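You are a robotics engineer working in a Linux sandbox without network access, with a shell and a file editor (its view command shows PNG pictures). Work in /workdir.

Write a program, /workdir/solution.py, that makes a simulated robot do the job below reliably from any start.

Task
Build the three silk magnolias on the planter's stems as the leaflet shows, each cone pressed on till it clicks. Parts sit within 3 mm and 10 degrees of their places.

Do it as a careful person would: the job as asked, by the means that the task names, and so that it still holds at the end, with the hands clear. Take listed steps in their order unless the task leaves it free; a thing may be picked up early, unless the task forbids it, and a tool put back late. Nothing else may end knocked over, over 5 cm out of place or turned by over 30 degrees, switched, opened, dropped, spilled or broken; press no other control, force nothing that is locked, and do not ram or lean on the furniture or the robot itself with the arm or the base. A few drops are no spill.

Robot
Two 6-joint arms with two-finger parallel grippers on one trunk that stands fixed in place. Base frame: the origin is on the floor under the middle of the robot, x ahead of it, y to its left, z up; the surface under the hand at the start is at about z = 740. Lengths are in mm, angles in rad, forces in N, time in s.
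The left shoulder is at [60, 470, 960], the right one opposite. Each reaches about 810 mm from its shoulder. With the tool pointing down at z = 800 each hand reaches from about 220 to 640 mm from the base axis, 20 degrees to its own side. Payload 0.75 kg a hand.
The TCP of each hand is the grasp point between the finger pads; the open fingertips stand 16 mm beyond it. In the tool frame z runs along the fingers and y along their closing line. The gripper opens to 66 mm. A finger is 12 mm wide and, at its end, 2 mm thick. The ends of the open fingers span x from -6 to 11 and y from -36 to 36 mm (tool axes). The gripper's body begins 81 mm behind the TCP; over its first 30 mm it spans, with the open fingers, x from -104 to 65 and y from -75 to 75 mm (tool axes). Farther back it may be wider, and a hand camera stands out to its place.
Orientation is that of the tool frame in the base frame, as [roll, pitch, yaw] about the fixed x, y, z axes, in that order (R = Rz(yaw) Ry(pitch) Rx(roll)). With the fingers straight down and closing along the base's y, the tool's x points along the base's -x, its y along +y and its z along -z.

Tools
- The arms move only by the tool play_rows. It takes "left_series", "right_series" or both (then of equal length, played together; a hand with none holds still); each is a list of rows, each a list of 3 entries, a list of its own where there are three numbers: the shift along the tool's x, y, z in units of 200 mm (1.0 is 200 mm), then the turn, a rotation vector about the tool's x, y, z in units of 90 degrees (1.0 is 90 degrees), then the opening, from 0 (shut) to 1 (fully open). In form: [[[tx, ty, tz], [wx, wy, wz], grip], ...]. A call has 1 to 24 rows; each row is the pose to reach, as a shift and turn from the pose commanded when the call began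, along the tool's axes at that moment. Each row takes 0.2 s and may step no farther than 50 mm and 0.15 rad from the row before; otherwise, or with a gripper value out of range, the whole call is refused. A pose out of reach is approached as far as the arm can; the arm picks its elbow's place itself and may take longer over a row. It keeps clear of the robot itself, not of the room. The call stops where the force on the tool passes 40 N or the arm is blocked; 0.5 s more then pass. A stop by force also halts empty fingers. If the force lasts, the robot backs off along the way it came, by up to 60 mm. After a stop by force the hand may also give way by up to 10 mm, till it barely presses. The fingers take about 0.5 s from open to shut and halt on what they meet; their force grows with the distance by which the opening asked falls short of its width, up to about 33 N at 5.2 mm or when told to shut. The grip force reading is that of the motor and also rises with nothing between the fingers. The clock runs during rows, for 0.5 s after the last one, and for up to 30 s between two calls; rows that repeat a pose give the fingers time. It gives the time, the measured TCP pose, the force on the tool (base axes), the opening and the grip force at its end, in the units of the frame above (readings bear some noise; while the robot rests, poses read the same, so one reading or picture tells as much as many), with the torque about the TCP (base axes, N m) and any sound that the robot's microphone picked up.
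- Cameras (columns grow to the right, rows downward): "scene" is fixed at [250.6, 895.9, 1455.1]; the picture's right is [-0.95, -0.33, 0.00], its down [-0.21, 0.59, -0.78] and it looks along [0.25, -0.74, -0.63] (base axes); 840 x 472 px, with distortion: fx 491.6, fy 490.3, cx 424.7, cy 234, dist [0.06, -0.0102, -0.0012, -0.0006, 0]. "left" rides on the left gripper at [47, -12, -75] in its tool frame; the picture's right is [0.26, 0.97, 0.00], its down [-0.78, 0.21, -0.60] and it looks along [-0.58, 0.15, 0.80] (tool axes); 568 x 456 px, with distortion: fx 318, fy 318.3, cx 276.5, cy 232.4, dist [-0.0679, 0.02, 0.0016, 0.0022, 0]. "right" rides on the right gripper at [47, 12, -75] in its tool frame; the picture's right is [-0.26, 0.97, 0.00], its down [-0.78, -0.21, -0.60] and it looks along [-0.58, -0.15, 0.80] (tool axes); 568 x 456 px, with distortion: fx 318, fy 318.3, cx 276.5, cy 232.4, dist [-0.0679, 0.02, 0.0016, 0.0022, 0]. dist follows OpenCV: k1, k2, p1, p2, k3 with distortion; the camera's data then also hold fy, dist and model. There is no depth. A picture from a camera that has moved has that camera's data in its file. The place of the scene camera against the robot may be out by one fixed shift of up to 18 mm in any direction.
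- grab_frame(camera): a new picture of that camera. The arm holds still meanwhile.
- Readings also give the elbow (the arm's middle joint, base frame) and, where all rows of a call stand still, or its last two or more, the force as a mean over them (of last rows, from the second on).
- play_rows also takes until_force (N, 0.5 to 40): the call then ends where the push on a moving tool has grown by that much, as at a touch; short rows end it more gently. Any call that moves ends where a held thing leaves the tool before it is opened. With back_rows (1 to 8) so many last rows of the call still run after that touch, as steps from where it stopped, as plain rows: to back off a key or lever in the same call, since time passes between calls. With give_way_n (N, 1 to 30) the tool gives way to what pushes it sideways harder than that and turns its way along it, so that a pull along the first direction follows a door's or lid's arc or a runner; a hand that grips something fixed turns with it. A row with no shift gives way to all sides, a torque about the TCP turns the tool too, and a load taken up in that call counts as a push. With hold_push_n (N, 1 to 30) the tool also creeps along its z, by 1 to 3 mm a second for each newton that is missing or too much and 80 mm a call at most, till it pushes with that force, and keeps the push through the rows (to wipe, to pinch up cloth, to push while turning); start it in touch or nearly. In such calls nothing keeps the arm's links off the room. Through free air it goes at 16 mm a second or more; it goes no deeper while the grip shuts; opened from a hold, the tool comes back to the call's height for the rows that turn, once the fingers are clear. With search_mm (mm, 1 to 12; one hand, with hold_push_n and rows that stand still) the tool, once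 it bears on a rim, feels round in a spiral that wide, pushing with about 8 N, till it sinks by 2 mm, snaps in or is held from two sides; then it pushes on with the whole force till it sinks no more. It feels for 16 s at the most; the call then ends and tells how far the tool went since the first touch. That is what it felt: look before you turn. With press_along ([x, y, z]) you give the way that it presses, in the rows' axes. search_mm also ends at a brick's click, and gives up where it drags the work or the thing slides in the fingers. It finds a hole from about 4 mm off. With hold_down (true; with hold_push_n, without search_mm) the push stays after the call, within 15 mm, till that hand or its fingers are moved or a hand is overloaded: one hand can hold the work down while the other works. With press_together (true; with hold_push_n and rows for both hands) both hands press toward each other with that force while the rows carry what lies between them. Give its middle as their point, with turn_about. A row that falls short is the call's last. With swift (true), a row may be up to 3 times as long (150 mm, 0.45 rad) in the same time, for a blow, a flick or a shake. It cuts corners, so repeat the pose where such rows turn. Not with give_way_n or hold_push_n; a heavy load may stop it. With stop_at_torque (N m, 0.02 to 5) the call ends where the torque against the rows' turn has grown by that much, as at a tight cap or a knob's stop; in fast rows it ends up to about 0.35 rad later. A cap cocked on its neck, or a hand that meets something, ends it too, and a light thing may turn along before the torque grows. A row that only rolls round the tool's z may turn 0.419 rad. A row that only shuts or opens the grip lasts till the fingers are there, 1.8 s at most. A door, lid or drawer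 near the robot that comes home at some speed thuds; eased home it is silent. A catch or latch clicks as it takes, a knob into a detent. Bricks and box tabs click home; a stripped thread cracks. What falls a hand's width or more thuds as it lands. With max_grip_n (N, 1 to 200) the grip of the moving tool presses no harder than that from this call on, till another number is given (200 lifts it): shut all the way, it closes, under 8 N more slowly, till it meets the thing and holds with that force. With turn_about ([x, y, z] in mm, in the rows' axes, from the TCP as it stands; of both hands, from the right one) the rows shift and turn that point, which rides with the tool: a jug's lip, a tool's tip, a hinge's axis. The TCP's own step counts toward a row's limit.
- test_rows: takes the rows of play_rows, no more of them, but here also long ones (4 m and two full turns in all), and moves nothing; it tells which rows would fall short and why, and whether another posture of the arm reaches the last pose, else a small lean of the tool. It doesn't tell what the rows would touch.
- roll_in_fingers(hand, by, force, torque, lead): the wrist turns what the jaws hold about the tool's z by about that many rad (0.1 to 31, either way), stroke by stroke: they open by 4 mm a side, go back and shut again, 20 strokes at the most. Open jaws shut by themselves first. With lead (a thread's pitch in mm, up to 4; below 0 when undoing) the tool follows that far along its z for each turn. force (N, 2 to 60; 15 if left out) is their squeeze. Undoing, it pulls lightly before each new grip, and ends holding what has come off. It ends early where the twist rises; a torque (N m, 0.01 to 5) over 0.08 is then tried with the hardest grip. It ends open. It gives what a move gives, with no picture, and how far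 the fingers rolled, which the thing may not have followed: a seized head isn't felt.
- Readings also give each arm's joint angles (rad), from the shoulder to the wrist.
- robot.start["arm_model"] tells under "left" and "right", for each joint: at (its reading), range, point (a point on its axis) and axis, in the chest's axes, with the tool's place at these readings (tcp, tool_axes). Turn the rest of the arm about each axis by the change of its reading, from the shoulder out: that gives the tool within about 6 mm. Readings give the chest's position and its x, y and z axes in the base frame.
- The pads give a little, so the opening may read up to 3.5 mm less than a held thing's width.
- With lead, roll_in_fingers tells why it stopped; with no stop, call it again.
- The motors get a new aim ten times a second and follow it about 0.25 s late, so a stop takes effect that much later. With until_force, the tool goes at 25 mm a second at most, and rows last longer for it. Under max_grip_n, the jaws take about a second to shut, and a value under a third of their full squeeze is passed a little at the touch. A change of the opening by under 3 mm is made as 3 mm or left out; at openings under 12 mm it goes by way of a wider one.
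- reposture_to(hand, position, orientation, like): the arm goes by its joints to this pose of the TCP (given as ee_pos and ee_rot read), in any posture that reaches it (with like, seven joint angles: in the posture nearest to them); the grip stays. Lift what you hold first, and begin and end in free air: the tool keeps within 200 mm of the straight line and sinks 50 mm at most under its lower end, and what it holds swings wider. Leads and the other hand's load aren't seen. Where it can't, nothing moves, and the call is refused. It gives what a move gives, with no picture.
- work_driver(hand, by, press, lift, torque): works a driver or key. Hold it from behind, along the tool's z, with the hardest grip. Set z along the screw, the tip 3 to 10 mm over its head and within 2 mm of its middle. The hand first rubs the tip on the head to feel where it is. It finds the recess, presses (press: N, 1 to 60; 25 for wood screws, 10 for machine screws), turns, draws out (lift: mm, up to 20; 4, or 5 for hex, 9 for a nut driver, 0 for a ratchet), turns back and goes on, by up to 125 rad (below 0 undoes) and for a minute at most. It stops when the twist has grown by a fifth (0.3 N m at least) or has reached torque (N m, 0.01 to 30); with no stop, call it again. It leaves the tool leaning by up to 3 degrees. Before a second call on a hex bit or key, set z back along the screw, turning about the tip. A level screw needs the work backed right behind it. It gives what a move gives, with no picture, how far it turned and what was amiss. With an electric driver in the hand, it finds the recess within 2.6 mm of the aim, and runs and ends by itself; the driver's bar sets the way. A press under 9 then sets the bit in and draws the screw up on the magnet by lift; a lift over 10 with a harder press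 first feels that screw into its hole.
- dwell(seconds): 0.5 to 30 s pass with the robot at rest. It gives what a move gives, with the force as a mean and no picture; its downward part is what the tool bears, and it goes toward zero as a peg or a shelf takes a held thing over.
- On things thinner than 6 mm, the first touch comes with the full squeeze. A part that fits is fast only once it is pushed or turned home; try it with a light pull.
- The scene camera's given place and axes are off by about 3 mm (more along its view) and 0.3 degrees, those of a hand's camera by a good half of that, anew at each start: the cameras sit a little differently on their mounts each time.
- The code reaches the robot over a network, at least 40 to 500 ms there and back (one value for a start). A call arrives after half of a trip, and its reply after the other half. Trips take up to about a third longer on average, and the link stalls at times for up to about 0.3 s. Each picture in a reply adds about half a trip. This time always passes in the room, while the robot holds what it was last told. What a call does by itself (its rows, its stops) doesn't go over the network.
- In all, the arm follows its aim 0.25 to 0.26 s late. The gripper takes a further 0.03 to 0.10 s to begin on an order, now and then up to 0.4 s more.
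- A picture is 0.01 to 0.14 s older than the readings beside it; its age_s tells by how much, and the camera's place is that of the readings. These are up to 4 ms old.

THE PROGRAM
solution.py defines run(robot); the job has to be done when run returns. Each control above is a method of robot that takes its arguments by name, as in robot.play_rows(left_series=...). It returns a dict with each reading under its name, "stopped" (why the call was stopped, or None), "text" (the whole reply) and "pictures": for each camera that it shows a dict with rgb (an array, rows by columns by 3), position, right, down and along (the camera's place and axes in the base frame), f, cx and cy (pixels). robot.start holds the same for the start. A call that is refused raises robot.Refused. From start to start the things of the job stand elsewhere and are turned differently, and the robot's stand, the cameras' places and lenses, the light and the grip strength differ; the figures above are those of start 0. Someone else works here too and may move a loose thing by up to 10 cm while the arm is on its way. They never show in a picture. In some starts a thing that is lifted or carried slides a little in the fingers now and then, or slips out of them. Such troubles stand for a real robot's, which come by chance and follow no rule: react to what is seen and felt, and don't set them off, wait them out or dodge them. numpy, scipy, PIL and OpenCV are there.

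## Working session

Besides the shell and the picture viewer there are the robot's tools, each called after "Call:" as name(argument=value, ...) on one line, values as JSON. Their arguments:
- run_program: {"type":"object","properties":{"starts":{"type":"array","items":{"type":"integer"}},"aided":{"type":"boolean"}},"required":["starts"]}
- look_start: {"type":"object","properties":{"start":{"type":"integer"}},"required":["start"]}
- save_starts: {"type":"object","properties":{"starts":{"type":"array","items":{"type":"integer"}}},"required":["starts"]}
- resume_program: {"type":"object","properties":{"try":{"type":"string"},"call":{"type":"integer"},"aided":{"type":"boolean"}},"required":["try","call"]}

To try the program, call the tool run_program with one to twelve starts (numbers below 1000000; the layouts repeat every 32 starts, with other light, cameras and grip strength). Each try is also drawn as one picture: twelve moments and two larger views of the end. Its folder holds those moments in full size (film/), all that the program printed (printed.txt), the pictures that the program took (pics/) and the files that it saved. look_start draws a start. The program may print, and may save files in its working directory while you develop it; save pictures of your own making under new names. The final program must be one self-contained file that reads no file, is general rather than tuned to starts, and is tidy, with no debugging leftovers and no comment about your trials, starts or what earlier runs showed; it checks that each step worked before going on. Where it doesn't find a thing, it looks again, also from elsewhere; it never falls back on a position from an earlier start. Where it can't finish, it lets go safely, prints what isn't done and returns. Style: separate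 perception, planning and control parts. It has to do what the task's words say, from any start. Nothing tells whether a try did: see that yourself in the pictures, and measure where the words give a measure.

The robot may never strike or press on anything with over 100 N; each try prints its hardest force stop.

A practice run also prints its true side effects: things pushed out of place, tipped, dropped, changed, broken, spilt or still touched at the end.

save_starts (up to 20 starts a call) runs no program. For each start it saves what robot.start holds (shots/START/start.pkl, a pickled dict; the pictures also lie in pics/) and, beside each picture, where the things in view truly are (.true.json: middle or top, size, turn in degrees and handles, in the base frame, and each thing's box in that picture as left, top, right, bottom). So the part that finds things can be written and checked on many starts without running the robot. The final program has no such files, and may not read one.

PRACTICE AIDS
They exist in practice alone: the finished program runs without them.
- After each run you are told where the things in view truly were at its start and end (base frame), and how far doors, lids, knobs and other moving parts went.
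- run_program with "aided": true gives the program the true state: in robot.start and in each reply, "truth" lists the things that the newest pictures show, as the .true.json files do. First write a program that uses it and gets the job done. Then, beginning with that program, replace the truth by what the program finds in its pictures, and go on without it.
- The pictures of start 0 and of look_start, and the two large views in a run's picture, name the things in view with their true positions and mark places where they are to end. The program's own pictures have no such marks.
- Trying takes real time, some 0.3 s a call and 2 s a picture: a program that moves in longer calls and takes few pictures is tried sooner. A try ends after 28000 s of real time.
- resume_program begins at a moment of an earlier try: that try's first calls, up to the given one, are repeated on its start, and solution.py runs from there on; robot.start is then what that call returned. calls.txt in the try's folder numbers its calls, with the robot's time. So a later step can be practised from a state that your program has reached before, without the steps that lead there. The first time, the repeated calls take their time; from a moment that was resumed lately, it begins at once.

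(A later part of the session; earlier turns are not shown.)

Call:
run_program(starts=[81,82,83,84,85,86,87,88,89,90,91,92])

```text
start 81: the program ran to its end; ended at 970 s after 563 calls; force stops 0; side effects: none; picture: runs/025_start81/film.png
truly, at the start (base frame, mm): stem planter middle [518.0, 85.0, 847.0], turned -90.0 degrees; leaf pair middle [615.0, 147.0, 746.0], turned 107.0 degrees; wide petal ring middle [355.0, 436.0, 751.0], turned -103.0 degrees; narrow petal ring middle [303.0, -285.0, 756.0], turned 145.0 degrees; stamen ring middle [592.0, 439.0, 745.0], turned -133.0 degrees; leaf pair middle [593.0, -140.0, 746.0], turned -18.0 degrees; wide petal ring middle [388.0, 296.0, 751.0], turned -173.0 degrees; narrow petal ring middle [471.0, -278.0, 756.0], turned -134.0 degrees; stamen ring middle [412.0, -50.0, 745.0], turned 10.0 degrees; leaf pair middle [651.0, -281.0, 746.0], turned 89.0 degrees; wide petal ring middle [585.0, 335.0, 751.0], turned 89.0 degrees; narrow petal ring middle [339.0, -95.0, 756.0], turned 83.0 degrees; stamen ring middle [574.0, -217.0, 745.0], turned -92.0 degrees; flower cone middle [438.0, 171.0, 748.0], turned -54.0 degrees; flower cone middle [333.0, 117.0, 748.0], turned 70.0 degrees; flower cone middle [498.0, -97.0, 748.0], turned 101.0 degrees
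truly, at the end (base frame, mm): stem planter middle [519.0, 85.0, 847.0], turned -90.0 degrees; leaf pair middle [518.0, 209.0, 861.0], turned 90.0 degrees; wide petal ring middle [519.0, 210.0, 878.0], turned 29.0 degrees; narrow petal ring middle [521.0, -39.0, 895.0], turned -27.0 degrees; stamen ring middle [518.0, 209.0, 896.0], turned -119.0 degrees; leaf pair middle [518.0, 85.0, 906.0], turned 91.0 degrees; wide petal ring middle [519.0, 83.0, 923.0], turned -89.0 degrees; narrow petal ring middle [518.0, 84.0, 940.0], turned -90.0 degrees; stamen ring middle [518.0, 85.0, 941.0], turned -38.0 degrees; leaf pair middle [520.0, -38.0, 861.0], turned 92.0 degrees; wide petal ring middle [520.0, -37.0, 878.0], turned 92.0 degrees; narrow petal ring middle [518.0, 210.0, 895.0], turned 91.0 degrees; stamen ring middle [520.0, -39.0, 896.0], turned -89.0 degrees; flower cone middle [519.0, -39.0, 914.0], turned 148.0 degrees; flower cone middle [518.0, 209.0, 914.0], turned 60.0 degrees; flower cone middle [519.0, 85.0, 959.0], turned -169.0 degrees
226 the wide petal ring sits too far askew in the fingers

start 82: the program ran to its end; ended at 934 s after 524 calls; force stops 0; side effects: none; picture: runs/025_start82/film.png
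truly, at the start (base frame, mm): stem planter middle [568.0, 55.0, 847.0], turned -108.0 degrees; leaf pair middle [586.0, 255.0, 746.0], turned 158.0 degrees; wide petal ring middle [391.0, 438.0, 751.0], turned -87.0 degrees; narrow petal ring middle [307.0, -289.0, 756.0], turned -44.0 degrees; stamen ring middle [469.0, 235.0, 745.0], turned -17.0 degrees; leaf pair middle [666.0, -201.0, 746.0], turned -155.0 degrees; wide petal ring middle [342.0, 260.0, 751.0], turned -58.0 degrees; narrow petal ring middle [451.0, -334.0, 756.0], turned 142.0 degrees; stamen ring middle [452.0, 4.0, 745.0], turned 94.0 degrees; leaf pair middle [622.0, -309.0, 746.0], turned 33.0 degrees; wide petal ring middle [541.0, 428.0, 751.0], turned -12.0 degrees; narrow petal ring middle [462.0, -165.0, 756.0], turned 84.0 degrees; stamen ring middle [425.0, 106.0, 745.0], turned 27.0 degrees; flower cone middle [369.0, -98.0, 748.0], turned 80.0 degrees; flower cone middle [334.0, 127.0, 748.0], turned -165.0 degrees; flower cone middle [406.0, 58.0, 748.0], turned -176.0 degrees
truly, at the end (base frame, mm): stem planter middle [568.0, 55.0, 847.0], turned -108.0 degrees; leaf pair middle [607.0, 172.0, 861.0], turned -109.0 degrees; wide petal ring middle [607.0, 174.0, 878.0], turned 71.0 degrees; narrow petal ring middle [529.0, -62.0, 895.0], turned 130.0 degrees; stamen ring middle [607.0, 172.0, 896.0], turned -135.0 degrees; leaf pair middle [568.0, 55.0, 906.0], turned -108.0 degrees; wide petal ring middle [568.0, 56.0, 923.0], turned 131.0 degrees; narrow petal ring middle [568.0, 55.0, 940.0], turned 130.0 degrees; stamen ring middle [530.0, -63.0, 896.0], turned 111.0 degrees; leaf pair middle [529.0, -63.0, 861.0], turned 73.0 degrees; wide petal ring middle [529.0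, -64.0, 878.0], turned -110.0 degrees; narrow petal ring middle [607.0, 173.0, 895.0], turned 71.0 degrees; stamen ring middle [568.0, 55.0, 941.0], turned 116.0 degrees; flower cone middle [529.0, -63.0, 914.0], turned 157.0 degrees; flower cone middle [568.0, 55.0, 959.0], turned 164.0 degrees; flower cone middle [607.0, 172.0, 914.0], turned 78.0 degrees
67 the leaf pair isn't where it was
429 the cone has shifted in the fingers
440 the cone or its neighbours lie otherwise than planned

start 83: the program ran to its end; ended at 1342 s after 723 calls; force stops 0; side effects: none; picture: runs/025_start83/film.png
truly, at the start (base frame, mm): stem planter middle [443.0, 90.0, 847.0], turned 71.0 degrees; leaf pair middle [657.0, 321.0, 746.0], turned -106.0 degrees; wide petal ring middle [372.0, 491.0, 751.0], turned -100.0 degrees; narrow petal ring middle [494.0, -128.0, 756.0], turned -115.0 degrees; stamen ring middle [271.0, 367.0, 745.0], turned 13.0 degrees; leaf pair middle [609.0, 23.0, 746.0], turned -128.0 degrees; wide petal ring middle [400.0, 351.0, 751.0], turned -2.0 degrees; narrow petal ring middle [701.0, -158.0, 756.0], turned 101.0 degrees; stamen ring middle [296.0, 108.0, 745.0], turned 1.0 degrees; leaf pair middle [478.0, -249.0, 746.0], turned 43.0 degrees; wide petal ring middle [595.0, 486.0, 751.0], turned -73.0 degrees; narrow petal ring middle [347.0, -192.0, 756.0], turned 14.0 degrees; stamen ring middle [301.0, 261.0, 745.0], turned 164.0 degrees; flower cone middle [615.0, 218.0, 748.0], turned 137.0 degrees; flower cone middle [314.0, 333.0, 748.0], turned -61.0 degrees; flower cone middle [582.0, 117.0, 748.0], turned -140.0 degrees
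truly, at the end (base frame, mm): stem planter middle [443.0, 90.0, 847.0], turned 71.0 degrees; leaf pair middle [403.0, -28.0, 861.0], turned -108.0 degrees; wide petal ring middle [484.0, 207.0, 878.0], turned 10.0 degrees; narrow petal ring middle [403.0, -29.0, 895.0], turned -110.0 degrees; stamen ring middle [483.0, 207.0, 896.0], turned 168.0 degrees; leaf pair middle [482.0, 207.0, 861.0], turned -113.0 degrees; wide petal ring middle [441.0, 91.0, 923.0], turned 130.0 degrees; narrow petal ring middle [443.0, 89.0, 940.0], turned -48.0 degrees; stamen ring middle [443.0, 90.0, 941.0], turned -93.0 degrees; leaf pair middle [442.0, 90.0, 906.0], turned 71.0 degrees; wide petal ring middle [404.0, -29.0, 878.0], turned -50.0 degrees; narrow petal ring middle [483.0, 206.0, 895.0], turned -51.0 degrees; stamen ring middle [403.0, -28.0, 896.0], turned 40.0 degrees; flower cone middle [443.0, 90.0, 959.0], turned -132.0 degrees; flower cone middle [483.0, 207.0, 914.0], turned 56.0 degrees; flower cone middle [403.0, -28.0, 914.0], turned -111.0 degrees
260 the narrow petal ring isn't where it was
340 the pink narrow petal ring isn't where it was
371 the pink narrow petal ring sits too far askew in the fingers
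520 the cone or its neighbours lie otherwise than planned
535 the cone has shifted in the fingers
557 the cone has shifted in the fingers
570 the cone or its neighbours lie otherwise than planned
585 the cone has shifted in the fingers
645 the cone or its neighbours lie otherwise than planned
660 the cone has shifted in the fingers
682 the cone has shifted in the fingers
695 the cone or its neighbours lie otherwise than planned

start 84: the program ran to its end; ended at 904 s after 472 calls; force stops 0; side effects: none; picture: runs/025_start84/film.png
truly, at the start (base frame, mm): stem planter middle [497.0, 56.0, 847.0], turned -87.0 degrees; leaf pair middle [582.0, 312.0, 746.0], turned -172.0 degrees; wide petal ring middle [339.0, 433.0, 751.0], turned -89.0 degrees; narrow petal ring middle [343.0, -292.0, 756.0], turned 33.0 degrees; stamen ring middle [271.0, 194.0, 745.0], turned 10.0 degrees; leaf pair middle [716.0, -275.0, 746.0], turned 134.0 degrees; wide petal ring middle [359.0, 294.0, 751.0], turned -60.0 degrees; narrow petal ring middle [491.0, -237.0, 756.0], turned 11.0 degrees; stamen ring middle [341.0, 76.0, 745.0], turned -93.0 degrees; leaf pair middle [633.0, -177.0, 746.0], turned -177.0 degrees; wide petal ring middle [598.0, 432.0, 751.0], turned -129.0 degrees; narrow petal ring middle [339.0, -78.0, 756.0], turned -125.0 degrees; stamen ring middle [390.0, 66.0, 745.0], turned 65.0 degrees; flower cone middle [605.0, 132.0, 748.0], turned 151.0 degrees; flower cone middle [540.0, 250.0, 748.0], turned -73.0 degrees; flower cone middle [341.0, 121.0, 748.0], turned 167.0 degrees
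truly, at the end (base frame, mm): stem planter middle [497.0, 56.0, 847.0], turned -87.0 degrees; leaf pair middle [490.0, 180.0, 861.0], turned 92.0 degrees; wide petal ring middle [491.0, 181.0, 878.0], turned 36.0 degrees; narrow petal ring middle [504.0, -68.0, 895.0], turned -146.0 degrees; stamen ring middle [490.0, 180.0, 896.0], turned -176.0 degrees; leaf pair middle [498.0, 56.0, 906.0], turned -86.0 degrees; wide petal ring middle [499.0, 57.0, 923.0], turned 34.0 degrees; narrow petal ring middle [496.0, 57.0, 940.0], turned 154.0 degrees; stamen ring middle [505.0, -67.0, 896.0], turned -103.0 degrees; leaf pair middle [505.0, -67.0, 861.0], turned -86.0 degrees; wide petal ring middle [505.0, -65.0, 878.0], turned 94.0 degrees; narrow petal ring middle [490.0, 178.0, 895.0], turned -87.0 degrees; stamen ring middle [498.0, 56.0, 941.0], turned -3.0 degrees; flower cone middle [490.0, 180.0, 914.0], turned 82.0 degrees; flower cone middle [497.0, 56.0, 959.0], turned -148.0 degrees; flower cone middle [505.0, -67.0, 914.0], turned -177.0 degrees
44 the cone or its neighbours lie otherwise than planned
282 the pink narrow petal ring sits too far askew in the fingers

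start 85: the program ran to its end; ended at 1206 s after 594 calls; force stops 0; side effects: none; picture: runs/025_start85/film.png
truly, at the start (base frame, mm): stem planter middle [536.0, 74.0, 847.0], turned -93.0 degrees; leaf pair middle [606.0, 299.0, 746.0], turned -40.0 degrees; wide petal ring middle [398.0, 428.0, 751.0], turned -98.0 degrees; narrow petal ring middle [325.0, -277.0, 756.0], turned -95.0 degrees; stamen ring middle [335.0, 57.0, 745.0], turned 82.0 degrees; leaf pair middle [645.0, 42.0, 746.0], turned -102.0 degrees; wide petal ring middle [370.0, 230.0, 751.0], turned -132.0 degrees; narrow petal ring middle [568.0, -261.0, 756.0], turned 93.0 degrees; stamen ring middle [288.0, -129.0, 745.0], turned 64.0 degrees; leaf pair middle [410.0, -261.0, 746.0], turned -90.0 degrees; wide petal ring middle [545.0, 435.0, 751.0], turned -95.0 degrees; narrow petal ring middle [371.0, -128.0, 756.0], turned 154.0 degrees; stamen ring middle [317.0, 110.0, 745.0], turned -97.0 degrees; flower cone middle [405.0, -2.0, 748.0], turned -38.0 degrees; flower cone middle [713.0, -190.0, 748.0], turned 5.0 degrees; flower cone middle [544.0, -110.0, 748.0], turned -37.0 degrees
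truly, at the end (base frame, mm): stem planter middle [485.0, 106.0, 847.0], turned -92.0 degrees; leaf pair middle [490.0, 229.0, 861.0], turned 88.0 degrees; wide petal ring middle [491.0, 230.0, 878.0], turned 25.0 degrees; narrow petal ring middle [480.0, -17.0, 895.0], turned 87.0 degrees; stamen ring middle [485.0, 106.0, 941.0], turned 6.0 degrees; leaf pair middle [485.0, 106.0, 906.0], turned -92.0 degrees; wide petal ring middle [483.0, 107.0, 923.0], turned 148.0 degrees; narrow petal ring middle [483.0, 106.0, 940.0], turned 151.0 degrees; stamen ring middle [480.0, -18.0, 896.0], turned -97.0 degrees; leaf pair middle [480.0, -18.0, 861.0], turned 89.0 degrees; wide petal ring middle [478.0, -17.0, 878.0], turned 147.0 degrees; narrow petal ring middle [489.0, 230.0, 895.0], turned 148.0 degrees; stamen ring middle [490.0, 229.0, 896.0], turned 106.0 degrees; flower cone middle [480.0, -18.0, 914.0], turned -100.0 degrees; flower cone middle [485.0, 106.0, 959.0], turned -164.0 degrees; flower cone middle [490.0, 230.0, 914.0], turned 86.0 degrees
139 the leaf pair isn't where it was
520 the cone or its neighbours lie otherwise than planned

start 86: the program ran to its end; ended at 751 s after 459 calls; force stops 0; side effects: none; picture: runs/025_start86/film.png
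truly, at the start (base frame, mm): stem planter middle [559.0, -17.0, 847.0], turned -96.0 degrees; leaf pair middle [626.0, 187.0, 746.0], turned -173.0 degrees; wide petal ring middle [413.0, 316.0, 751.0], turned 142.0 degrees; narrow petal ring middle [301.0, -367.0, 756.0], turned 89.0 degrees; stamen ring middle [351.0, -140.0, 745.0], turned 24.0 degrees; leaf pair middle [544.0, -232.0, 746.0], turned 38.0 degrees; wide petal ring middle [309.0, 125.0, 751.0], turned 89.0 degrees; narrow petal ring middle [459.0, -355.0, 756.0], turned 61.0 degrees; stamen ring middle [440.0, 191.0, 745.0], turned 87.0 degrees; leaf pair middle [758.0, -326.0, 746.0], turned -160.0 degrees; wide petal ring middle [670.0, 352.0, 751.0], turned 113.0 degrees; narrow petal ring middle [328.0, -218.0, 756.0], turned 88.0 degrees; stamen ring middle [438.0, -142.0, 745.0], turned 164.0 degrees; flower cone middle [408.0, 42.0, 748.0], turned -165.0 degrees; flower cone middle [312.0, 15.0, 748.0], turned -58.0 degrees; flower cone middle [462.0, 50.0, 748.0], turned 163.0 degrees
truly, at the end (base frame, mm): stem planter middle [559.0, -17.0, 847.0], turned -96.0 degrees; leaf pair middle [572.0, 107.0, 861.0], turned -96.0 degrees; wide petal ring middle [572.0, 104.0, 878.0], turned -96.0 degrees; narrow petal ring middle [573.0, 105.0, 895.0], turned -40.0 degrees; stamen ring middle [547.0, -140.0, 896.0], turned -142.0 degrees; leaf pair middle [547.0, -140.0, 861.0], turned 85.0 degrees; wide petal ring middle [561.0, -16.0, 923.0], turned 23.0 degrees; narrow petal ring middle [559.0, -18.0, 940.0], turned -96.0 degrees; stamen ring middle [572.0, 106.0, 896.0], turned -35.0 degrees; leaf pair middle [559.0, -17.0, 906.0], turned -95.0 degrees; wide petal ring middle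 [549.0, -140.0, 878.0], turned 26.0 degrees; narrow petal ring middle [547.0, -142.0, 895.0], turned -96.0 degrees; stamen ring middle [559.0, -17.0, 941.0], turned -101.0 degrees; flower cone middle [572.0, 106.0, 914.0], turned 99.0 degrees; flower cone middle [547.0, -140.0, 914.0], turned -81.0 degrees; flower cone middle [559.0, -17.0, 959.0], turned 149.0 degrees

start 87: the program ran to its end; ended at 868 s after 517 calls; force stops 0; side effects: none; picture: runs/025_start87/film.png
truly, at the start (base frame, mm): stem planter middle [572.0, 5.0, 847.0], turned -62.0 degrees; leaf pair middle [574.0, 203.0, 746.0], turned 179.0 degrees; wide petal ring middle [344.0, 333.0, 751.0], turned -85.0 degrees; narrow petal ring middle [370.0, -275.0, 756.0], turned 46.0 degrees; stamen ring middle [401.0, 10.0, 745.0], turned -15.0 degrees; leaf pair middle [506.0, -217.0, 746.0], turned 116.0 degrees; wide petal ring middle [352.0, 131.0, 751.0], turned -64.0 degrees; narrow petal ring middle [500.0, -371.0, 756.0], turned -75.0 degrees; stamen ring middle [277.0, -293.0, 745.0], turned -55.0 degrees; leaf pair middle [730.0, -330.0, 746.0], turned 122.0 degrees; wide petal ring middle [602.0, 315.0, 751.0], turned -88.0 degrees; narrow petal ring middle [373.0, -111.0, 756.0], turned -84.0 degrees; stamen ring middle [294.0, -147.0, 745.0], turned -18.0 degrees; flower cone middle [349.0, -44.0, 748.0], turned 178.0 degrees; flower cone middle [349.0, -363.0, 748.0], turned -50.0 degrees; flower cone middle [344.0, -184.0, 748.0], turned -25.0 degrees
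truly, at the end (base frame, mm): stem planter middle [560.0, 36.0, 847.0], turned -64.0 degrees; leaf pair middle [507.0, 148.0, 861.0], turned -64.0 degrees; wide petal ring middle [508.0, 149.0, 878.0], turned 55.0 degrees; narrow petal ring middle [613.0, -77.0, 895.0], turned -126.0 degrees; stamen ring middle [507.0, 148.0, 896.0], turned -39.0 degrees; leaf pair middle [560.0, 36.0, 906.0], turned 116.0 degrees; wide petal ring middle [558.0, 36.0, 923.0], turned 174.0 degrees; narrow petal ring middle [559.0, 37.0, 940.0], turned 115.0 degrees; stamen ring middle [613.0, -76.0, 896.0], turned 145.0 degrees; leaf pair middle [613.0, -75.0, 861.0], turned 117.0 degrees; wide petal ring middle [612.0, -77.0, 878.0], turned -125.0 degrees; narrow petal ring middle [507.0, 147.0, 895.0], turned -65.0 degrees; stamen ring middle [560.0, 36.0, 941.0], turned 16.0 degrees; flower cone middle [506.0, 148.0, 914.0], turned 65.0 degrees; flower cone middle [560.0, 36.0, 959.0], turned -152.0 degrees; flower cone middle [613.0, -76.0, 914.0], turned -114.0 degrees

start 88: the program ran to its end; ended at 858 s after 503 calls; force stops 0; side effects: none; picture: runs/025_start88/film.png
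truly, at the start (base frame, mm): stem planter middle [571.0, -19.0, 847.0], turned 100.0 degrees; leaf pair middle [605.0, 253.0, 746.0], turned -74.0 degrees; wide petal ring middle [342.0, 336.0, 751.0], turned -104.0 degrees; narrow petal ring middle [325.0, -344.0, 756.0], turned 90.0 degrees; stamen ring middle [371.0, 3.0, 745.0], turned 8.0 degrees; leaf pair middle [425.0, -61.0, 746.0], turned -84.0 degrees; wide petal ring middle [311.0, 178.0, 751.0], turned 80.0 degrees; narrow petal ring middle [443.0, -420.0, 756.0], turned -150.0 degrees; stamen ring middle [312.0, -95.0, 745.0], turned -156.0 degrees; leaf pair middle [573.0, -343.0, 746.0], turned -2.0 degrees; wide petal ring middle [492.0, 327.0, 751.0], turned -83.0 degrees; narrow petal ring middle [390.0, -237.0, 756.0], turned -17.0 degrees; stamen ring middle [663.0, -254.0, 745.0], turned -108.0 degrees; flower cone middle [363.0, -101.0, 748.0], turned -80.0 degrees; flower cone middle [470.0, 141.0, 748.0], turned 73.0 degrees; flower cone middle [324.0, 67.0, 748.0], turned -32.0 degrees
truly, at the end (base frame, mm): stem planter middle [571.0, -19.0, 847.0], turned 100.0 degrees; leaf pair middle [550.0, 103.0, 861.0], turned -80.0 degrees; wide petal ring middle [552.0, 104.0, 878.0], turned 41.0 degrees; narrow petal ring middle [551.0, 103.0, 895.0], turned -21.0 degrees; stamen ring middle [550.0, 103.0, 896.0], turned 38.0 degrees; leaf pair middle [591.0, -141.0, 861.0], turned -80.0 degrees; wide petal ring middle [572.0, -18.0, 923.0], turned 40.0 degrees; narrow petal ring middle [571.0, -19.0, 940.0], turned 37.0 degrees; stamen ring middle [592.0, -141.0, 896.0], turned 89.0 degrees; leaf pair middle [570.0, -19.0, 906.0], turned 99.0 degrees; wide petal ring middle [591.0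, -139.0, 878.0], turned 101.0 degrees; narrow petal ring middle [590.0, -141.0, 895.0], turned 162.0 degrees; stamen ring middle [571.0, -19.0, 941.0], turned -134.0 degrees; flower cone middle [591.0, -141.0, 914.0], turned -103.0 degrees; flower cone middle [550.0, 103.0, 914.0], turned 113.0 degrees; flower cone middle [571.0, -19.0, 959.0], turned 127.0 degrees

start 89: the program ran to its end; ended at 1022 s after 607 calls; force stops 0; side effects: none; picture: runs/025_start89/film.png
truly, at the start (base frame, mm): stem planter middle [469.0, 27.0, 847.0], turned 139.0 degrees; leaf pair middle [539.0, 276.0, 746.0], turned -176.0 degrees; wide petal ring middle [358.0, 383.0, 751.0], turned -80.0 degrees; narrow petal ring middle [387.0, -322.0, 756.0], turned -97.0 degrees; stamen ring middle [572.0, 205.0, 745.0], turned -151.0 degrees; leaf pair middle [504.0, -170.0, 746.0], turned 147.0 degrees; wide petal ring middle [372.0, 241.0, 751.0], turned -49.0 degrees; narrow petal ring middle [511.0, -298.0, 756.0], turned -13.0 degrees; stamen ring middle [306.0, 70.0, 745.0], turned 93.0 degrees; leaf pair middle [699.0, -261.0, 746.0], turned -16.0 degrees; wide petal ring middle [489.0, 397.0, 751.0], turned -94.0 degrees; narrow petal ring middle [370.0, -206.0, 756.0], turned 119.0 degrees; stamen ring middle [277.0, 123.0, 745.0], turned 18.0 degrees; flower cone middle [298.0, -300.0, 748.0], turned 120.0 degrees; flower cone middle [262.0, 45.0, 748.0], turned -142.0 degrees; flower cone middle [291.0, -7.0, 748.0], turned 38.0 degrees
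truly, at the end (base frame, mm): stem planter middle [468.0, 27.0, 847.0], turned 139.0 degrees; leaf pair middle [375.0, 108.0, 861.0], turned 138.0 degrees; wide petal ring middle [375.0, 110.0, 878.0], turned 81.0 degrees; narrow petal ring middle [375.0, 109.0, 895.0], turned 78.0 degrees; stamen ring middle [375.0, 108.0, 896.0], turned 178.0 degrees; leaf pair middle [562.0, -54.0, 861.0], turned 138.0 degrees; wide petal ring middle [469.0, 28.0, 923.0], turned 81.0 degrees; narrow petal ring middle [467.0, 27.0, 940.0], turned 139.0 degrees; stamen ring middle [562.0, -54.0, 896.0], turned -164.0 degrees; leaf pair middle [468.0, 27.0, 906.0], turned -42.0 degrees; wide petal ring middle [561.0, -53.0, 878.0], turned 138.0 degrees; narrow petal ring middle [563.0, -55.0, 895.0], turned -43.0 degrees; stamen ring middle [468.0, 27.0, 941.0], turned -35.0 degrees; flower cone middle [562.0, -54.0, 914.0], turned -83.0 degrees; flower cone middle [375.0, 108.0, 914.0], turned -83.0 degrees; flower cone middle [468.0, 27.0, 959.0], turned -178.0 degrees
87 the cone isn't where it was
463 the cone has shifted in the fingers
568 the cone has shifted in the fingers

start 90: the program ran to its end; ended at 813 s after 388 calls; force stops 1, the hardest at 40 N; side effects: none; picture: runs/025_start90/film.png
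truly, at the start (base frame, mm): stem planter middle [583.0, 118.0, 847.0], turned 112.0 degrees; leaf pair middle [509.0, 307.0, 746.0], turned -5.0 degrees; wide petal ring middle [406.0, 445.0, 751.0], turned -88.0 degrees; narrow petal ring middle [361.0, -285.0, 756.0], turned 130.0 degrees; stamen ring middle [285.0, -120.0, 745.0], turned 153.0 degrees; leaf pair middle [491.0, -124.0, 746.0], turned -64.0 degrees; wide petal ring middle [310.0, 212.0, 751.0], turned 113.0 degrees; narrow petal ring middle [531.0, -299.0, 756.0], turned -104.0 degrees; stamen ring middle [345.0, -120.0, 745.0], turned 56.0 degrees; leaf pair middle [681.0, -191.0, 746.0], turned -79.0 degrees; wide petal ring middle [547.0, 425.0, 751.0], turned 151.0 degrees; narrow petal ring middle [378.0, -22.0, 756.0], turned -82.0 degrees; stamen ring middle [300.0, 1.0, 745.0], turned 29.0 degrees; flower cone middle [437.0, 152.0, 748.0], turned 89.0 degrees; flower cone middle [590.0, -83.0, 748.0], turned -6.0 degrees; flower cone middle [441.0, 106.0, 748.0], turned -147.0 degrees
truly, at the end (base frame, mm): stem planter middle [556.0, 76.0, 847.0], turned 97.0 degrees; leaf pair middle [509.0, 307.0, 746.0], turned -5.0 degrees; wide petal ring middle [406.0, 445.0, 751.0], turned -88.0 degrees; narrow petal ring middle [361.0, -285.0, 756.0], turned 130.0 degrees; stamen ring middle [285.0, -120.0, 745.0], turned 153.0 degrees; leaf pair middle [572.0, -47.0, 861.0], turned -82.0 degrees; wide petal ring middle [310.0, 212.0, 751.0], turned 113.0 degrees; narrow petal ring middle [531.0, -299.0, 756.0], turned -104.0 degrees; stamen ring middle [345.0, -120.0, 745.0], turned 56.0 degrees; leaf pair middle [541.0, 199.0, 861.0], turned 97.0 degrees; wide petal ring middle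 [547.0, 425.0, 751.0], turned 151.0 degrees; narrow petal ring middle [378.0, -22.0, 756.0], turned -82.0 degrees; stamen ring middle [300.0, 1.0, 745.0], turned 29.0 degrees; flower cone middle [437.0, 152.0, 748.0], turned 89.0 degrees; flower cone middle [322.0, -188.0, 747.0], turned 65.0 degrees; flower cone middle [441.0, 106.0, 748.0], turned -147.0 degrees
42 the planter is not to be seen
82 the planter is not to be seen
159 the right arm was stopped: stopped in row 13 (right hand): the force on the tool passed its limit at 40 N (the readings are from after the stop); the commanded pose is now the measured one
388 Not done: stem 1 still lacks: wide petal ring, narrow petal ring, stamen ring, cone
388 Not done: stem 3 still lacks: wide petal ring, narrow petal ring, stamen ring, cone
388 Not done: stem 2 still lacks: leaf pair, pink wide petal ring, pink narrow petal ring, stamen ring, cone

start 91: the program ran to its end; ended at 866 s after 499 calls; force stops 0; side effects: none; picture: runs/025_start91/film.png
truly, at the start (base frame, mm): stem planter middle [458.0, 179.0, 847.0], turned 91.0 degrees; leaf pair middle [567.0, 285.0, 746.0], turned -110.0 degrees; wide petal ring middle [310.0, 497.0, 751.0], turned -86.0 degrees; narrow petal ring middle [304.0, -230.0, 756.0], turned -173.0 degrees; stamen ring middle [468.0, -36.0, 745.0], turned 152.0 degrees; leaf pair middle [520.0, -227.0, 746.0], turned -110.0 degrees; wide petal ring middle [307.0, 329.0, 751.0], turned 48.0 degrees; narrow petal ring middle [414.0, -219.0, 756.0], turned -68.0 degrees; stamen ring middle [322.0, 124.0, 745.0], turned -163.0 degrees; leaf pair middle [686.0, -156.0, 746.0], turned 51.0 degrees; wide petal ring middle [565.0, 480.0, 751.0], turned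 14.0 degrees; narrow petal ring middle [300.0, -99.0, 756.0], turned 148.0 degrees; stamen ring middle [400.0, -2.0, 745.0], turned 103.0 degrees; flower cone middle [554.0, 174.0, 748.0], turned 160.0 degrees; flower cone middle [342.0, 175.0, 748.0], turned 13.0 degrees; flower cone middle [290.0, 16.0, 748.0], turned 11.0 degrees
truly, at the end (base frame, mm): stem planter middle [458.0, 179.0, 847.0], turned 91.0 degrees; leaf pair middle [457.0, 303.0, 861.0], turned -90.0 degrees; wide petal ring middle [458.0, 302.0, 878.0], turned -32.0 degrees; narrow petal ring middle [461.0, 56.0, 895.0], turned 26.0 degrees; stamen ring middle [460.0, 55.0, 896.0], turned 82.0 degrees; leaf pair middle [460.0, 55.0, 861.0], turned -89.0 degrees; wide petal ring middle [459.0, 177.0, 923.0], turned -88.0 degrees; narrow petal ring middle [460.0, 180.0, 940.0], turned 31.0 degrees; stamen ring middle [457.0, 303.0, 896.0], turned 64.0 degrees; leaf pair middle [458.0, 179.0, 906.0], turned 92.0 degrees; wide petal ring middle [460.0, 57.0, 878.0], turned 91.0 degrees; narrow petal ring middle [457.0, 304.0, 895.0], turned 92.0 degrees; stamen ring middle [458.0, 179.0, 941.0], turned 138.0 degrees; flower cone middle [457.0, 303.0, 914.0], turned -7.0 degrees; flower cone middle [458.0, 179.0, 959.0], turned -112.0 degrees; flower cone middle [459.0, 55.0, 914.0], turned -135.0 degrees
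369 the cone or its neighbours lie otherwise than planned
382 the cone has shifted in the fingers

start 92: the program ran to its end; ended at 987 s after 543 calls; force stops 0; side effects: none; picture: runs/025_start92/film.png
truly, at the start (base frame, mm): stem planter middle [511.0, 70.0, 847.0], turned -91.0 degrees; leaf pair middle [539.0, 306.0, 746.0], turned -114.0 degrees; wide petal ring middle [387.0, 440.0, 751.0], turned -91.0 degrees; narrow petal ring middle [350.0, -308.0, 756.0], turned 152.0 degrees; stamen ring middle [347.0, 210.0, 745.0], turned 111.0 degrees; leaf pair middle [587.0, -179.0, 746.0], turned 4.0 degrees; wide petal ring middle [349.0, 301.0, 751.0], turned 86.0 degrees; narrow petal ring middle [578.0, -310.0, 756.0], turned 155.0 degrees; stamen ring middle [313.0, 41.0, 745.0], turned 93.0 degrees; leaf pair middle [457.0, -195.0, 746.0], turned -85.0 degrees; wide petal ring middle [554.0, 443.0, 751.0], turned -89.0 degrees; narrow petal ring middle [336.0, -176.0, 756.0], turned -158.0 degrees; stamen ring middle [615.0, 102.0, 745.0], turned -175.0 degrees; flower cone middle [628.0, -29.0, 748.0], turned 51.0 degrees; flower cone middle [439.0, 256.0, 748.0], turned 143.0 degrees; flower cone middle [373.0, 148.0, 748.0], turned 83.0 degrees
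truly, at the end (base frame, mm): stem planter middle [492.0, 68.0, 847.0], turned -100.0 degrees; leaf pair middle [513.0, 190.0, 861.0], turned -102.0 degrees; wide petal ring middle [514.0, 190.0, 878.0], turned 18.0 degrees; narrow petal ring middle [472.0, -54.0, 895.0], turned 17.0 degrees; stamen ring middle [492.0, 67.0, 941.0], turned 4.0 degrees; leaf pair middle [471.0, -55.0, 861.0], turned 81.0 degrees; wide petal ring middle [493.0, 66.0, 923.0], turned -38.0 degrees; narrow petal ring middle [492.0, 69.0, 940.0], turned 78.0 degrees; stamen ring middle [471.0, -54.0, 896.0], turned 79.0 degrees; leaf pair middle [492.0, 67.0, 906.0], turned -99.0 degrees; wide petal ring middle [470.0, -54.0, 878.0], turned 139.0 degrees; narrow petal ring middle [512.0, 189.0, 895.0], turned -164.0 degrees; stamen ring middle [512.0, 189.0, 896.0], turned -163.0 degrees; flower cone middle [492.0, 68.0, 959.0], turned -118.0 degrees; flower cone middle [512.0, 190.0, 914.0], turned 89.0 degrees; flower cone middle [471.0, -55.0, 914.0], turned -168.0 degrees
149 the fingers missed the leaf pair
152 the leaf pair isn't where it was
```

```bash
cd /workdir; export OMP_NUM_THREADS=1 OPENBLAS_NUM_THREADS=1; cut -c1-190 runs/025_start90/notes.txt | head -130
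```

```text
42 68 calibrated 41 0.14
42 68 planter 18 None None None []
42 68 PRINT the planter is not to be seen 
82 138 calibrated 43 0.12
82 138 planter 18 None None None []
82 138 PRINT the planter is not to be seen 
122 210 calibrated 47 0.08
122 210 planter 18 [579.47 118.88   1.95] 887 0.67 []
124 219 look left [ 399.  244. 1080.] missing [('leaf pair', False, 1), ('wide petal ring', False, 2), ('cone', False, 1), ('wide petal ring', True, 1)]
126 223 look left [ 342.  184. 1079.] missing [('leaf pair', False, 1), ('wide petal ring', False, 2), ('cone', False, 1)]
128 228 look left [ 254.  238. 1077.] missing [('leaf pair', False, 1), ('wide petal ring', False, 2), ('cone', False, 1)]
130 233 look left [ 486.  331. 1078.] missing [('leaf pair', False, 1), ('wide petal ring', False, 2), ('cone', False, 1)]
132 240 look left [ 254.  103. 1080.] missing [('leaf pair', False, 1), ('wide petal ring', False, 2), ('cone', False, 1)]
135 248 look right [ 604. -299. 1085.] missing [('leaf pair', False, 1), ('wide petal ring', False, 2), ('cone', False, 1)]
138 256 look left [ 621.  307. 1081.] missing [('leaf pair', False, 1), ('wide petal ring', False, 2), ('cone', False, 1)]
140 261 look left [ 255.   18. 1059.] missing [('leaf pair', False, 1), ('wide petal ring', False, 2), ('cone', False, 1)]
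142 267 look left [ 366.  543. 1080.] missing [('leaf pair', False, 1), ('wide petal ring', False, 2), ('cone', False, 1)]
145 275 look right [ 349. -308. 1082.] missing [('leaf pair', False, 1), ('wide petal ring', False, 2), ('cone', False, 1)]
145 275 SHIFT right -1 [-35.73 -45.69  -0.  ] [579.47 118.88   1.95] [564.66  79.55   1.78] stroke [-0.   -0.04 -0.08 -0.17  0.45  0.14]
152 290   grip 5.8 [626.    3.4 898.7]
153 291   push 3.5 [625.8   3.2 898.7] [22.0, 15.9, -1.3]
155 294   push 5.5 [624.2   3.3 900.1] [7.7, 8.2, -6.0]
156 295   push 7.5 [624.4   5.7 903.5] [17.7, 14.9, -8.9]
157 298 EVENT stopped in row 13 (right hand): the force on the tool passed its limit at 40 N (the readings are from after the stop); the commanded pose is now the measured one None
159 300 PRINT the right arm was stopped: stopped in row 13 (right hand): the force on the tool passed its limit at 40 N (the readings are from after the stop); the commanded pose is now the 
165 314 look left [ 564.  176. 1141.] missing [('leaf pair', False, 1), ('wide petal ring', False, 2), ('cone', False, 1)]
167 320 look left [ 404.  261. 1140.] missing [('leaf pair', False, 1), ('wide petal ring', False, 2), ('cone', False, 1)]
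169 323 look left [ 480.  214. 1080.] missing [('leaf pair', False, 1), ('wide petal ring', False, 2), ('cone', False, 1)]
171 326 look left [ 399.  113. 1140.] missing [('leaf pair', False, 1), ('wide petal ring', False, 2), ('cone', False, 1)]
171 326 planter 4 [570.42 113.14   1.86] 425 0.68 []
172 332 SHIFT right -1 [-26.81  -8.07  -0.  ] [570.42 113.14   1.86] [556.34 108.19   1.76] stroke [ 0.02 -0.09  0.18  0.19  0.01 -0.21]
177 342   grip 5.5 [606.8  -5.7 899.6]
178 343   push 3.5 [607.2  -5.5 899.7] [-10.4, -7.8, 2.8]
180 346   push 5.5 [606.2  -6.  899.7] [12.5, 9.9, -13.3]
181 348   push 7.5 [606.1  -5.9 900. ] [9.8, 8.5, -12.7]
182 349   push 9.5 [605.7  -5.4 900.9] [11.9, 8.9, -14.1]
183 350   push 11.5 [605.3  -6.3 899.9] [4.2, 4.1, -15.9]
186 356   push 0.0 [581.5 -16.1 899.9] [4.1, 3.5, 3.3]
189 360   shifted [557.41 105.7    1.76]
192 368 look left [ 563.  176. 1140.] missing [('leaf pair', False, 1), ('wide petal ring', False, 2), ('cone', False, 1)]
194 374 look left [ 403.  261. 1139.] missing [('leaf pair', False, 1), ('wide petal ring', False, 2), ('cone', False, 1)]
196 377 look left [ 398.  113. 1140.] missing [('leaf pair', False, 1), ('wide petal ring', False, 2), ('cone', False, 1)]
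198 383 look left [ 496.  220. 1139.] missing [('leaf pair', False, 1), ('wide petal ring', False, 2), ('cone', False, 1)]
198 383 planter 4 [557.83 105.29   1.75] 459 0.72 []
199 388 MOVE cone [587. -81.] right [75. 30.] -> [ 320. -190.] 8.9
202 395   refind (array([-0.6, -0.6]), '-0') 
208 404   grip 24.2 [586.8 -82.3 748.6]
213 417   lower [-0.7  0.5 -0.9]
216 421 MOVE leaf pair [ 488. -122.] right [135.  35.] -> -1 2.2
218 425   refind (array([ 0.3, -0.4]), '-1') 
221 430   grip 12.9 [ 487.9 -123.1  751. ]
223 432   hold (array([ 0.1,  0. , -0.6]), '0.4') w 12.9 
225 438   hold (array([ 0., -0.,  0.]), '0.0') w 12.9 
228 442   pin [ 0.4 -0.6]
229 444   sink [-0.2 -0.4 -9.2] elbow 0.68
229 444   entered [-0.2 -0.4 -9.2] pinerr [-0.19 -0.64  0.  ]
230 447   lower [ 0.5 -0.  -0.2]
234 452   turn 1 0 
234 452 MOVE leaf pair [ 678. -190.] right [275. -30.] -> [335.  95.] 7.2
237 460   refind (array([ 1. , -0.2]), '-1') 
244 470   grip 12.9 [ 680.1 -189.3  753.6]
246 472   hold (array([-0.7, -0.1, -0.4]), '0.0') w 12.9 
250 484   lower [-0.3 -1.  -0.5]
254 494 MOVE leaf pair [335.  94.] left [210.  25.] -> 1 0.6
256 498   refind (array([-0.2, -1.9]), '2') 
260 505   grip 12.4 [334.1  92.1 749.9]
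262 507   hold (array([-0.3, -0.5,  0.6]), '0.8') w 12.4 
264 513   hold (array([ 0., -0.,  0.]), '0.0') w 12.4 
269 519   pin [0.  0.8]
271 522   sink [-0.6  0.4 -5.6] elbow 1.49
271 522   entered [-0.6  0.4 -5.6] pinerr [0.32 0.32 0.  ]
272 526   lower [ 0.5 -0.6 -1. ]
276 530   turn 1 -4 
280 538   grip 12.2 [535.2 226.9 866.6]
282 541   lower [-0.5  0.8 -0.3]
286 545   turn 1 0 
287 551 SHIFT right -1 [-21.3  -18.18  -0.  ] [557.83 105.29   1.75] [547.43  88.63   1.66] stroke [-0.01 -0.09  0.17  0.2  -0.01 -0.22]
291 560   grip 5.5 [581.3 -16.3 899.5]
292 561   push 3.5 [581.4 -16.3 899.5] [-0.3, -0.7, 1.7]
294 564   push 5.5 [580.8 -16.5 899.6] [0.5, 0.9, -12.9]
295 566   push 7.5 [580.7 -15.9 901.1] [3.0, 2.2, -14.3]
296 567   push 9.5 [580.4 -15.  902.5] [-3.1, -1.3, -13.2]
297 568   push 11.5 [580.3 -13.7 904.4] [5.2, 4.9, -14.2]
303 584   push 0.0 [569.3 -45.2 900.7] [-3.5, 1.5, 4.0]
306 589   shifted [553.29  77.52   1.69]
309 596 look left [ 564.  177. 1142.] missing [('wide petal ring', False, 2), ('cone', False, 1), ('leaf pair', False, 1)]
312 604 look right [ 404. -121. 1144.] missing [('wide petal ring', False, 2), ('cone', False, 1), ('leaf pair', False, 1)]
315 612 look left [ 366.  141. 1059.] missing [('wide petal ring', False, 2), ('cone', False, 1), ('leaf pair', False, 1)]
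317 617 look left [ 621.  307. 1142.] missing [('wide petal ring', False, 2), ('cone', False, 1), ('leaf pair', False, 1)]
317 617 planter 4 [553.49  77.55   1.7 ] 295 0.71 []
319 620 look left [ 564.  177. 1139.] missing [('wide petal ring', False, 2), ('cone', False, 1), ('leaf pair', False, 1)]
321 625 look left [ 365.  141. 1057.] missing [('wide petal ring', False, 2), ('cone', False, 1), ('leaf pair', False, 1)]
324 632 look right [ 404. -122. 1144.] missing [('wide petal ring', False, 2), ('cone', False, 1), ('leaf pair', False, 1)]
327 640 look left [ 620.  307. 1142.] missing [('wide petal ring', False, 2), ('cone', False, 1), ('leaf pair', False, 1)]
327 640 planter 4 [553.29  77.83   1.7 ] 312 0.76 []
329 645 look left [ 652.  447. 1082.] missing [('wide petal ring', False, 2), ('cone', False, 1), ('leaf pair', False, 1)]
332 653 look right [ 606. -301. 1084.] missing [('wide petal ring', False, 2), ('cone', False, 1), ('leaf pair', False, 1)]
335 662 look left [ 374.  467. 1140.] missing [('wide petal ring', False, 2), ('cone', False, 1), ('leaf pair', False, 1)]
337 669 look left [ 559.  463. 1078.] missing [('wide petal ring', False, 2), ('cone', False, 1), ('leaf pair', False, 1)]
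340 676 look right [ 306. -291. 1081.] missing [('wide petal ring', False, 2), ('cone', False, 1), ('leaf pair', False, 1)]
342 682 look right [ 546. -172. 1145.] missing [('wide petal ring', False, 2), ('cone', False, 1), ('leaf pair', False, 1)]
345 691 look left [ 629.  305. 1082.] missing [('wide petal ring', False, 2), ('cone', False, 1), ('leaf pair', False, 1)]
347 697 look left [ 366.  543. 1080.] missing [('wide petal ring', False, 2), ('cone', False, 1), ('leaf pair', False, 1)]
349 702 look left [ 633.  590. 1081.] missing [('wide petal ring', False, 2), ('cone', False, 1), ('leaf pair', False, 1)]
351 706 look left [ 482.  459. 1140.] missing [('wide petal ring', False, 2), ('cone', False, 1), ('leaf pair', False, 1)]
353 711 look left [ 354.  112. 1119.] missing [('wide petal ring', False, 2), ('cone', False, 1), ('leaf pair', False, 1)]
356 719 look right [ 404. -121. 1144.] missing [('wide petal ring', False, 2), ('cone', False, 1), ('leaf pair', False, 1)]
359 727 look left [ 621.  307. 1143.] missing [('wide petal ring', False, 2), ('cone', False, 1), ('leaf pair', False, 1)]
361 733 look left [ 336.  178. 1080.] missing [('wide petal ring', False, 2), ('cone', False, 1), ('leaf pair', False, 1)]
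361 733 planter 4 [552.82  77.71   1.7 ] 296 0.69 []
363 741 look left [ 652.  448. 1082.] missing [('wide petal ring', False, 2), ('cone', False, 1), ('leaf pair', False, 1)]
366 750 look right [ 605. -300. 1085.] missing [('wide petal ring', False, 2), ('cone', False, 1), ('leaf pair', False, 1)]
369 758 look left [ 559.  463. 1079.] missing [('wide petal ring', False, 2), ('cone', False, 1), ('leaf pair', False, 1)]
372 765 look right [ 306. -291. 1081.] missing [('wide petal ring', False, 2), ('cone', False, 1), ('leaf pair', False, 1)]
375 774 look left [ 374.  467. 1139.] missing [('wide petal ring', False, 2), ('cone', False, 1), ('leaf pair', False, 1)]
377 779 look left [ 628.  305. 1082.] missing [('wide petal ring', False, 2), ('cone', False, 1), ('leaf pair', False, 1)]
379 786 look left [ 471.  504. 1058.] missing [('wide petal ring', False, 2), ('cone', False, 1), ('leaf pair', False, 1)]
382 793 look right [ 547. -172. 1145.] missing [('wide petal ring', False, 2), ('cone', False, 1), ('leaf pair', False, 1)]
384 798 look right [ 361. -455. 1082.] missing [('wide petal ring', False, 2), ('cone', False, 1), ('leaf pair', False, 1)]
387 807 look left [ 553.  576. 1080.] missing [('wide petal ring', False, 2), ('cone', False, 1), ('leaf pair', False, 1)]
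388 813 PRINT Not done: stem 1 still lacks: wide petal ring, narrow petal ring, stamen ring, cone 
388 813 PRINT Not done: stem 3 still lacks: wide petal ring, narrow petal ring, stamen ring, cone 
388 813 PRINT Not done: stem 2 still lacks: leaf pair, pink wide petal ring, pink narrow petal ring, stamen ring, cone 
388 813 END
```

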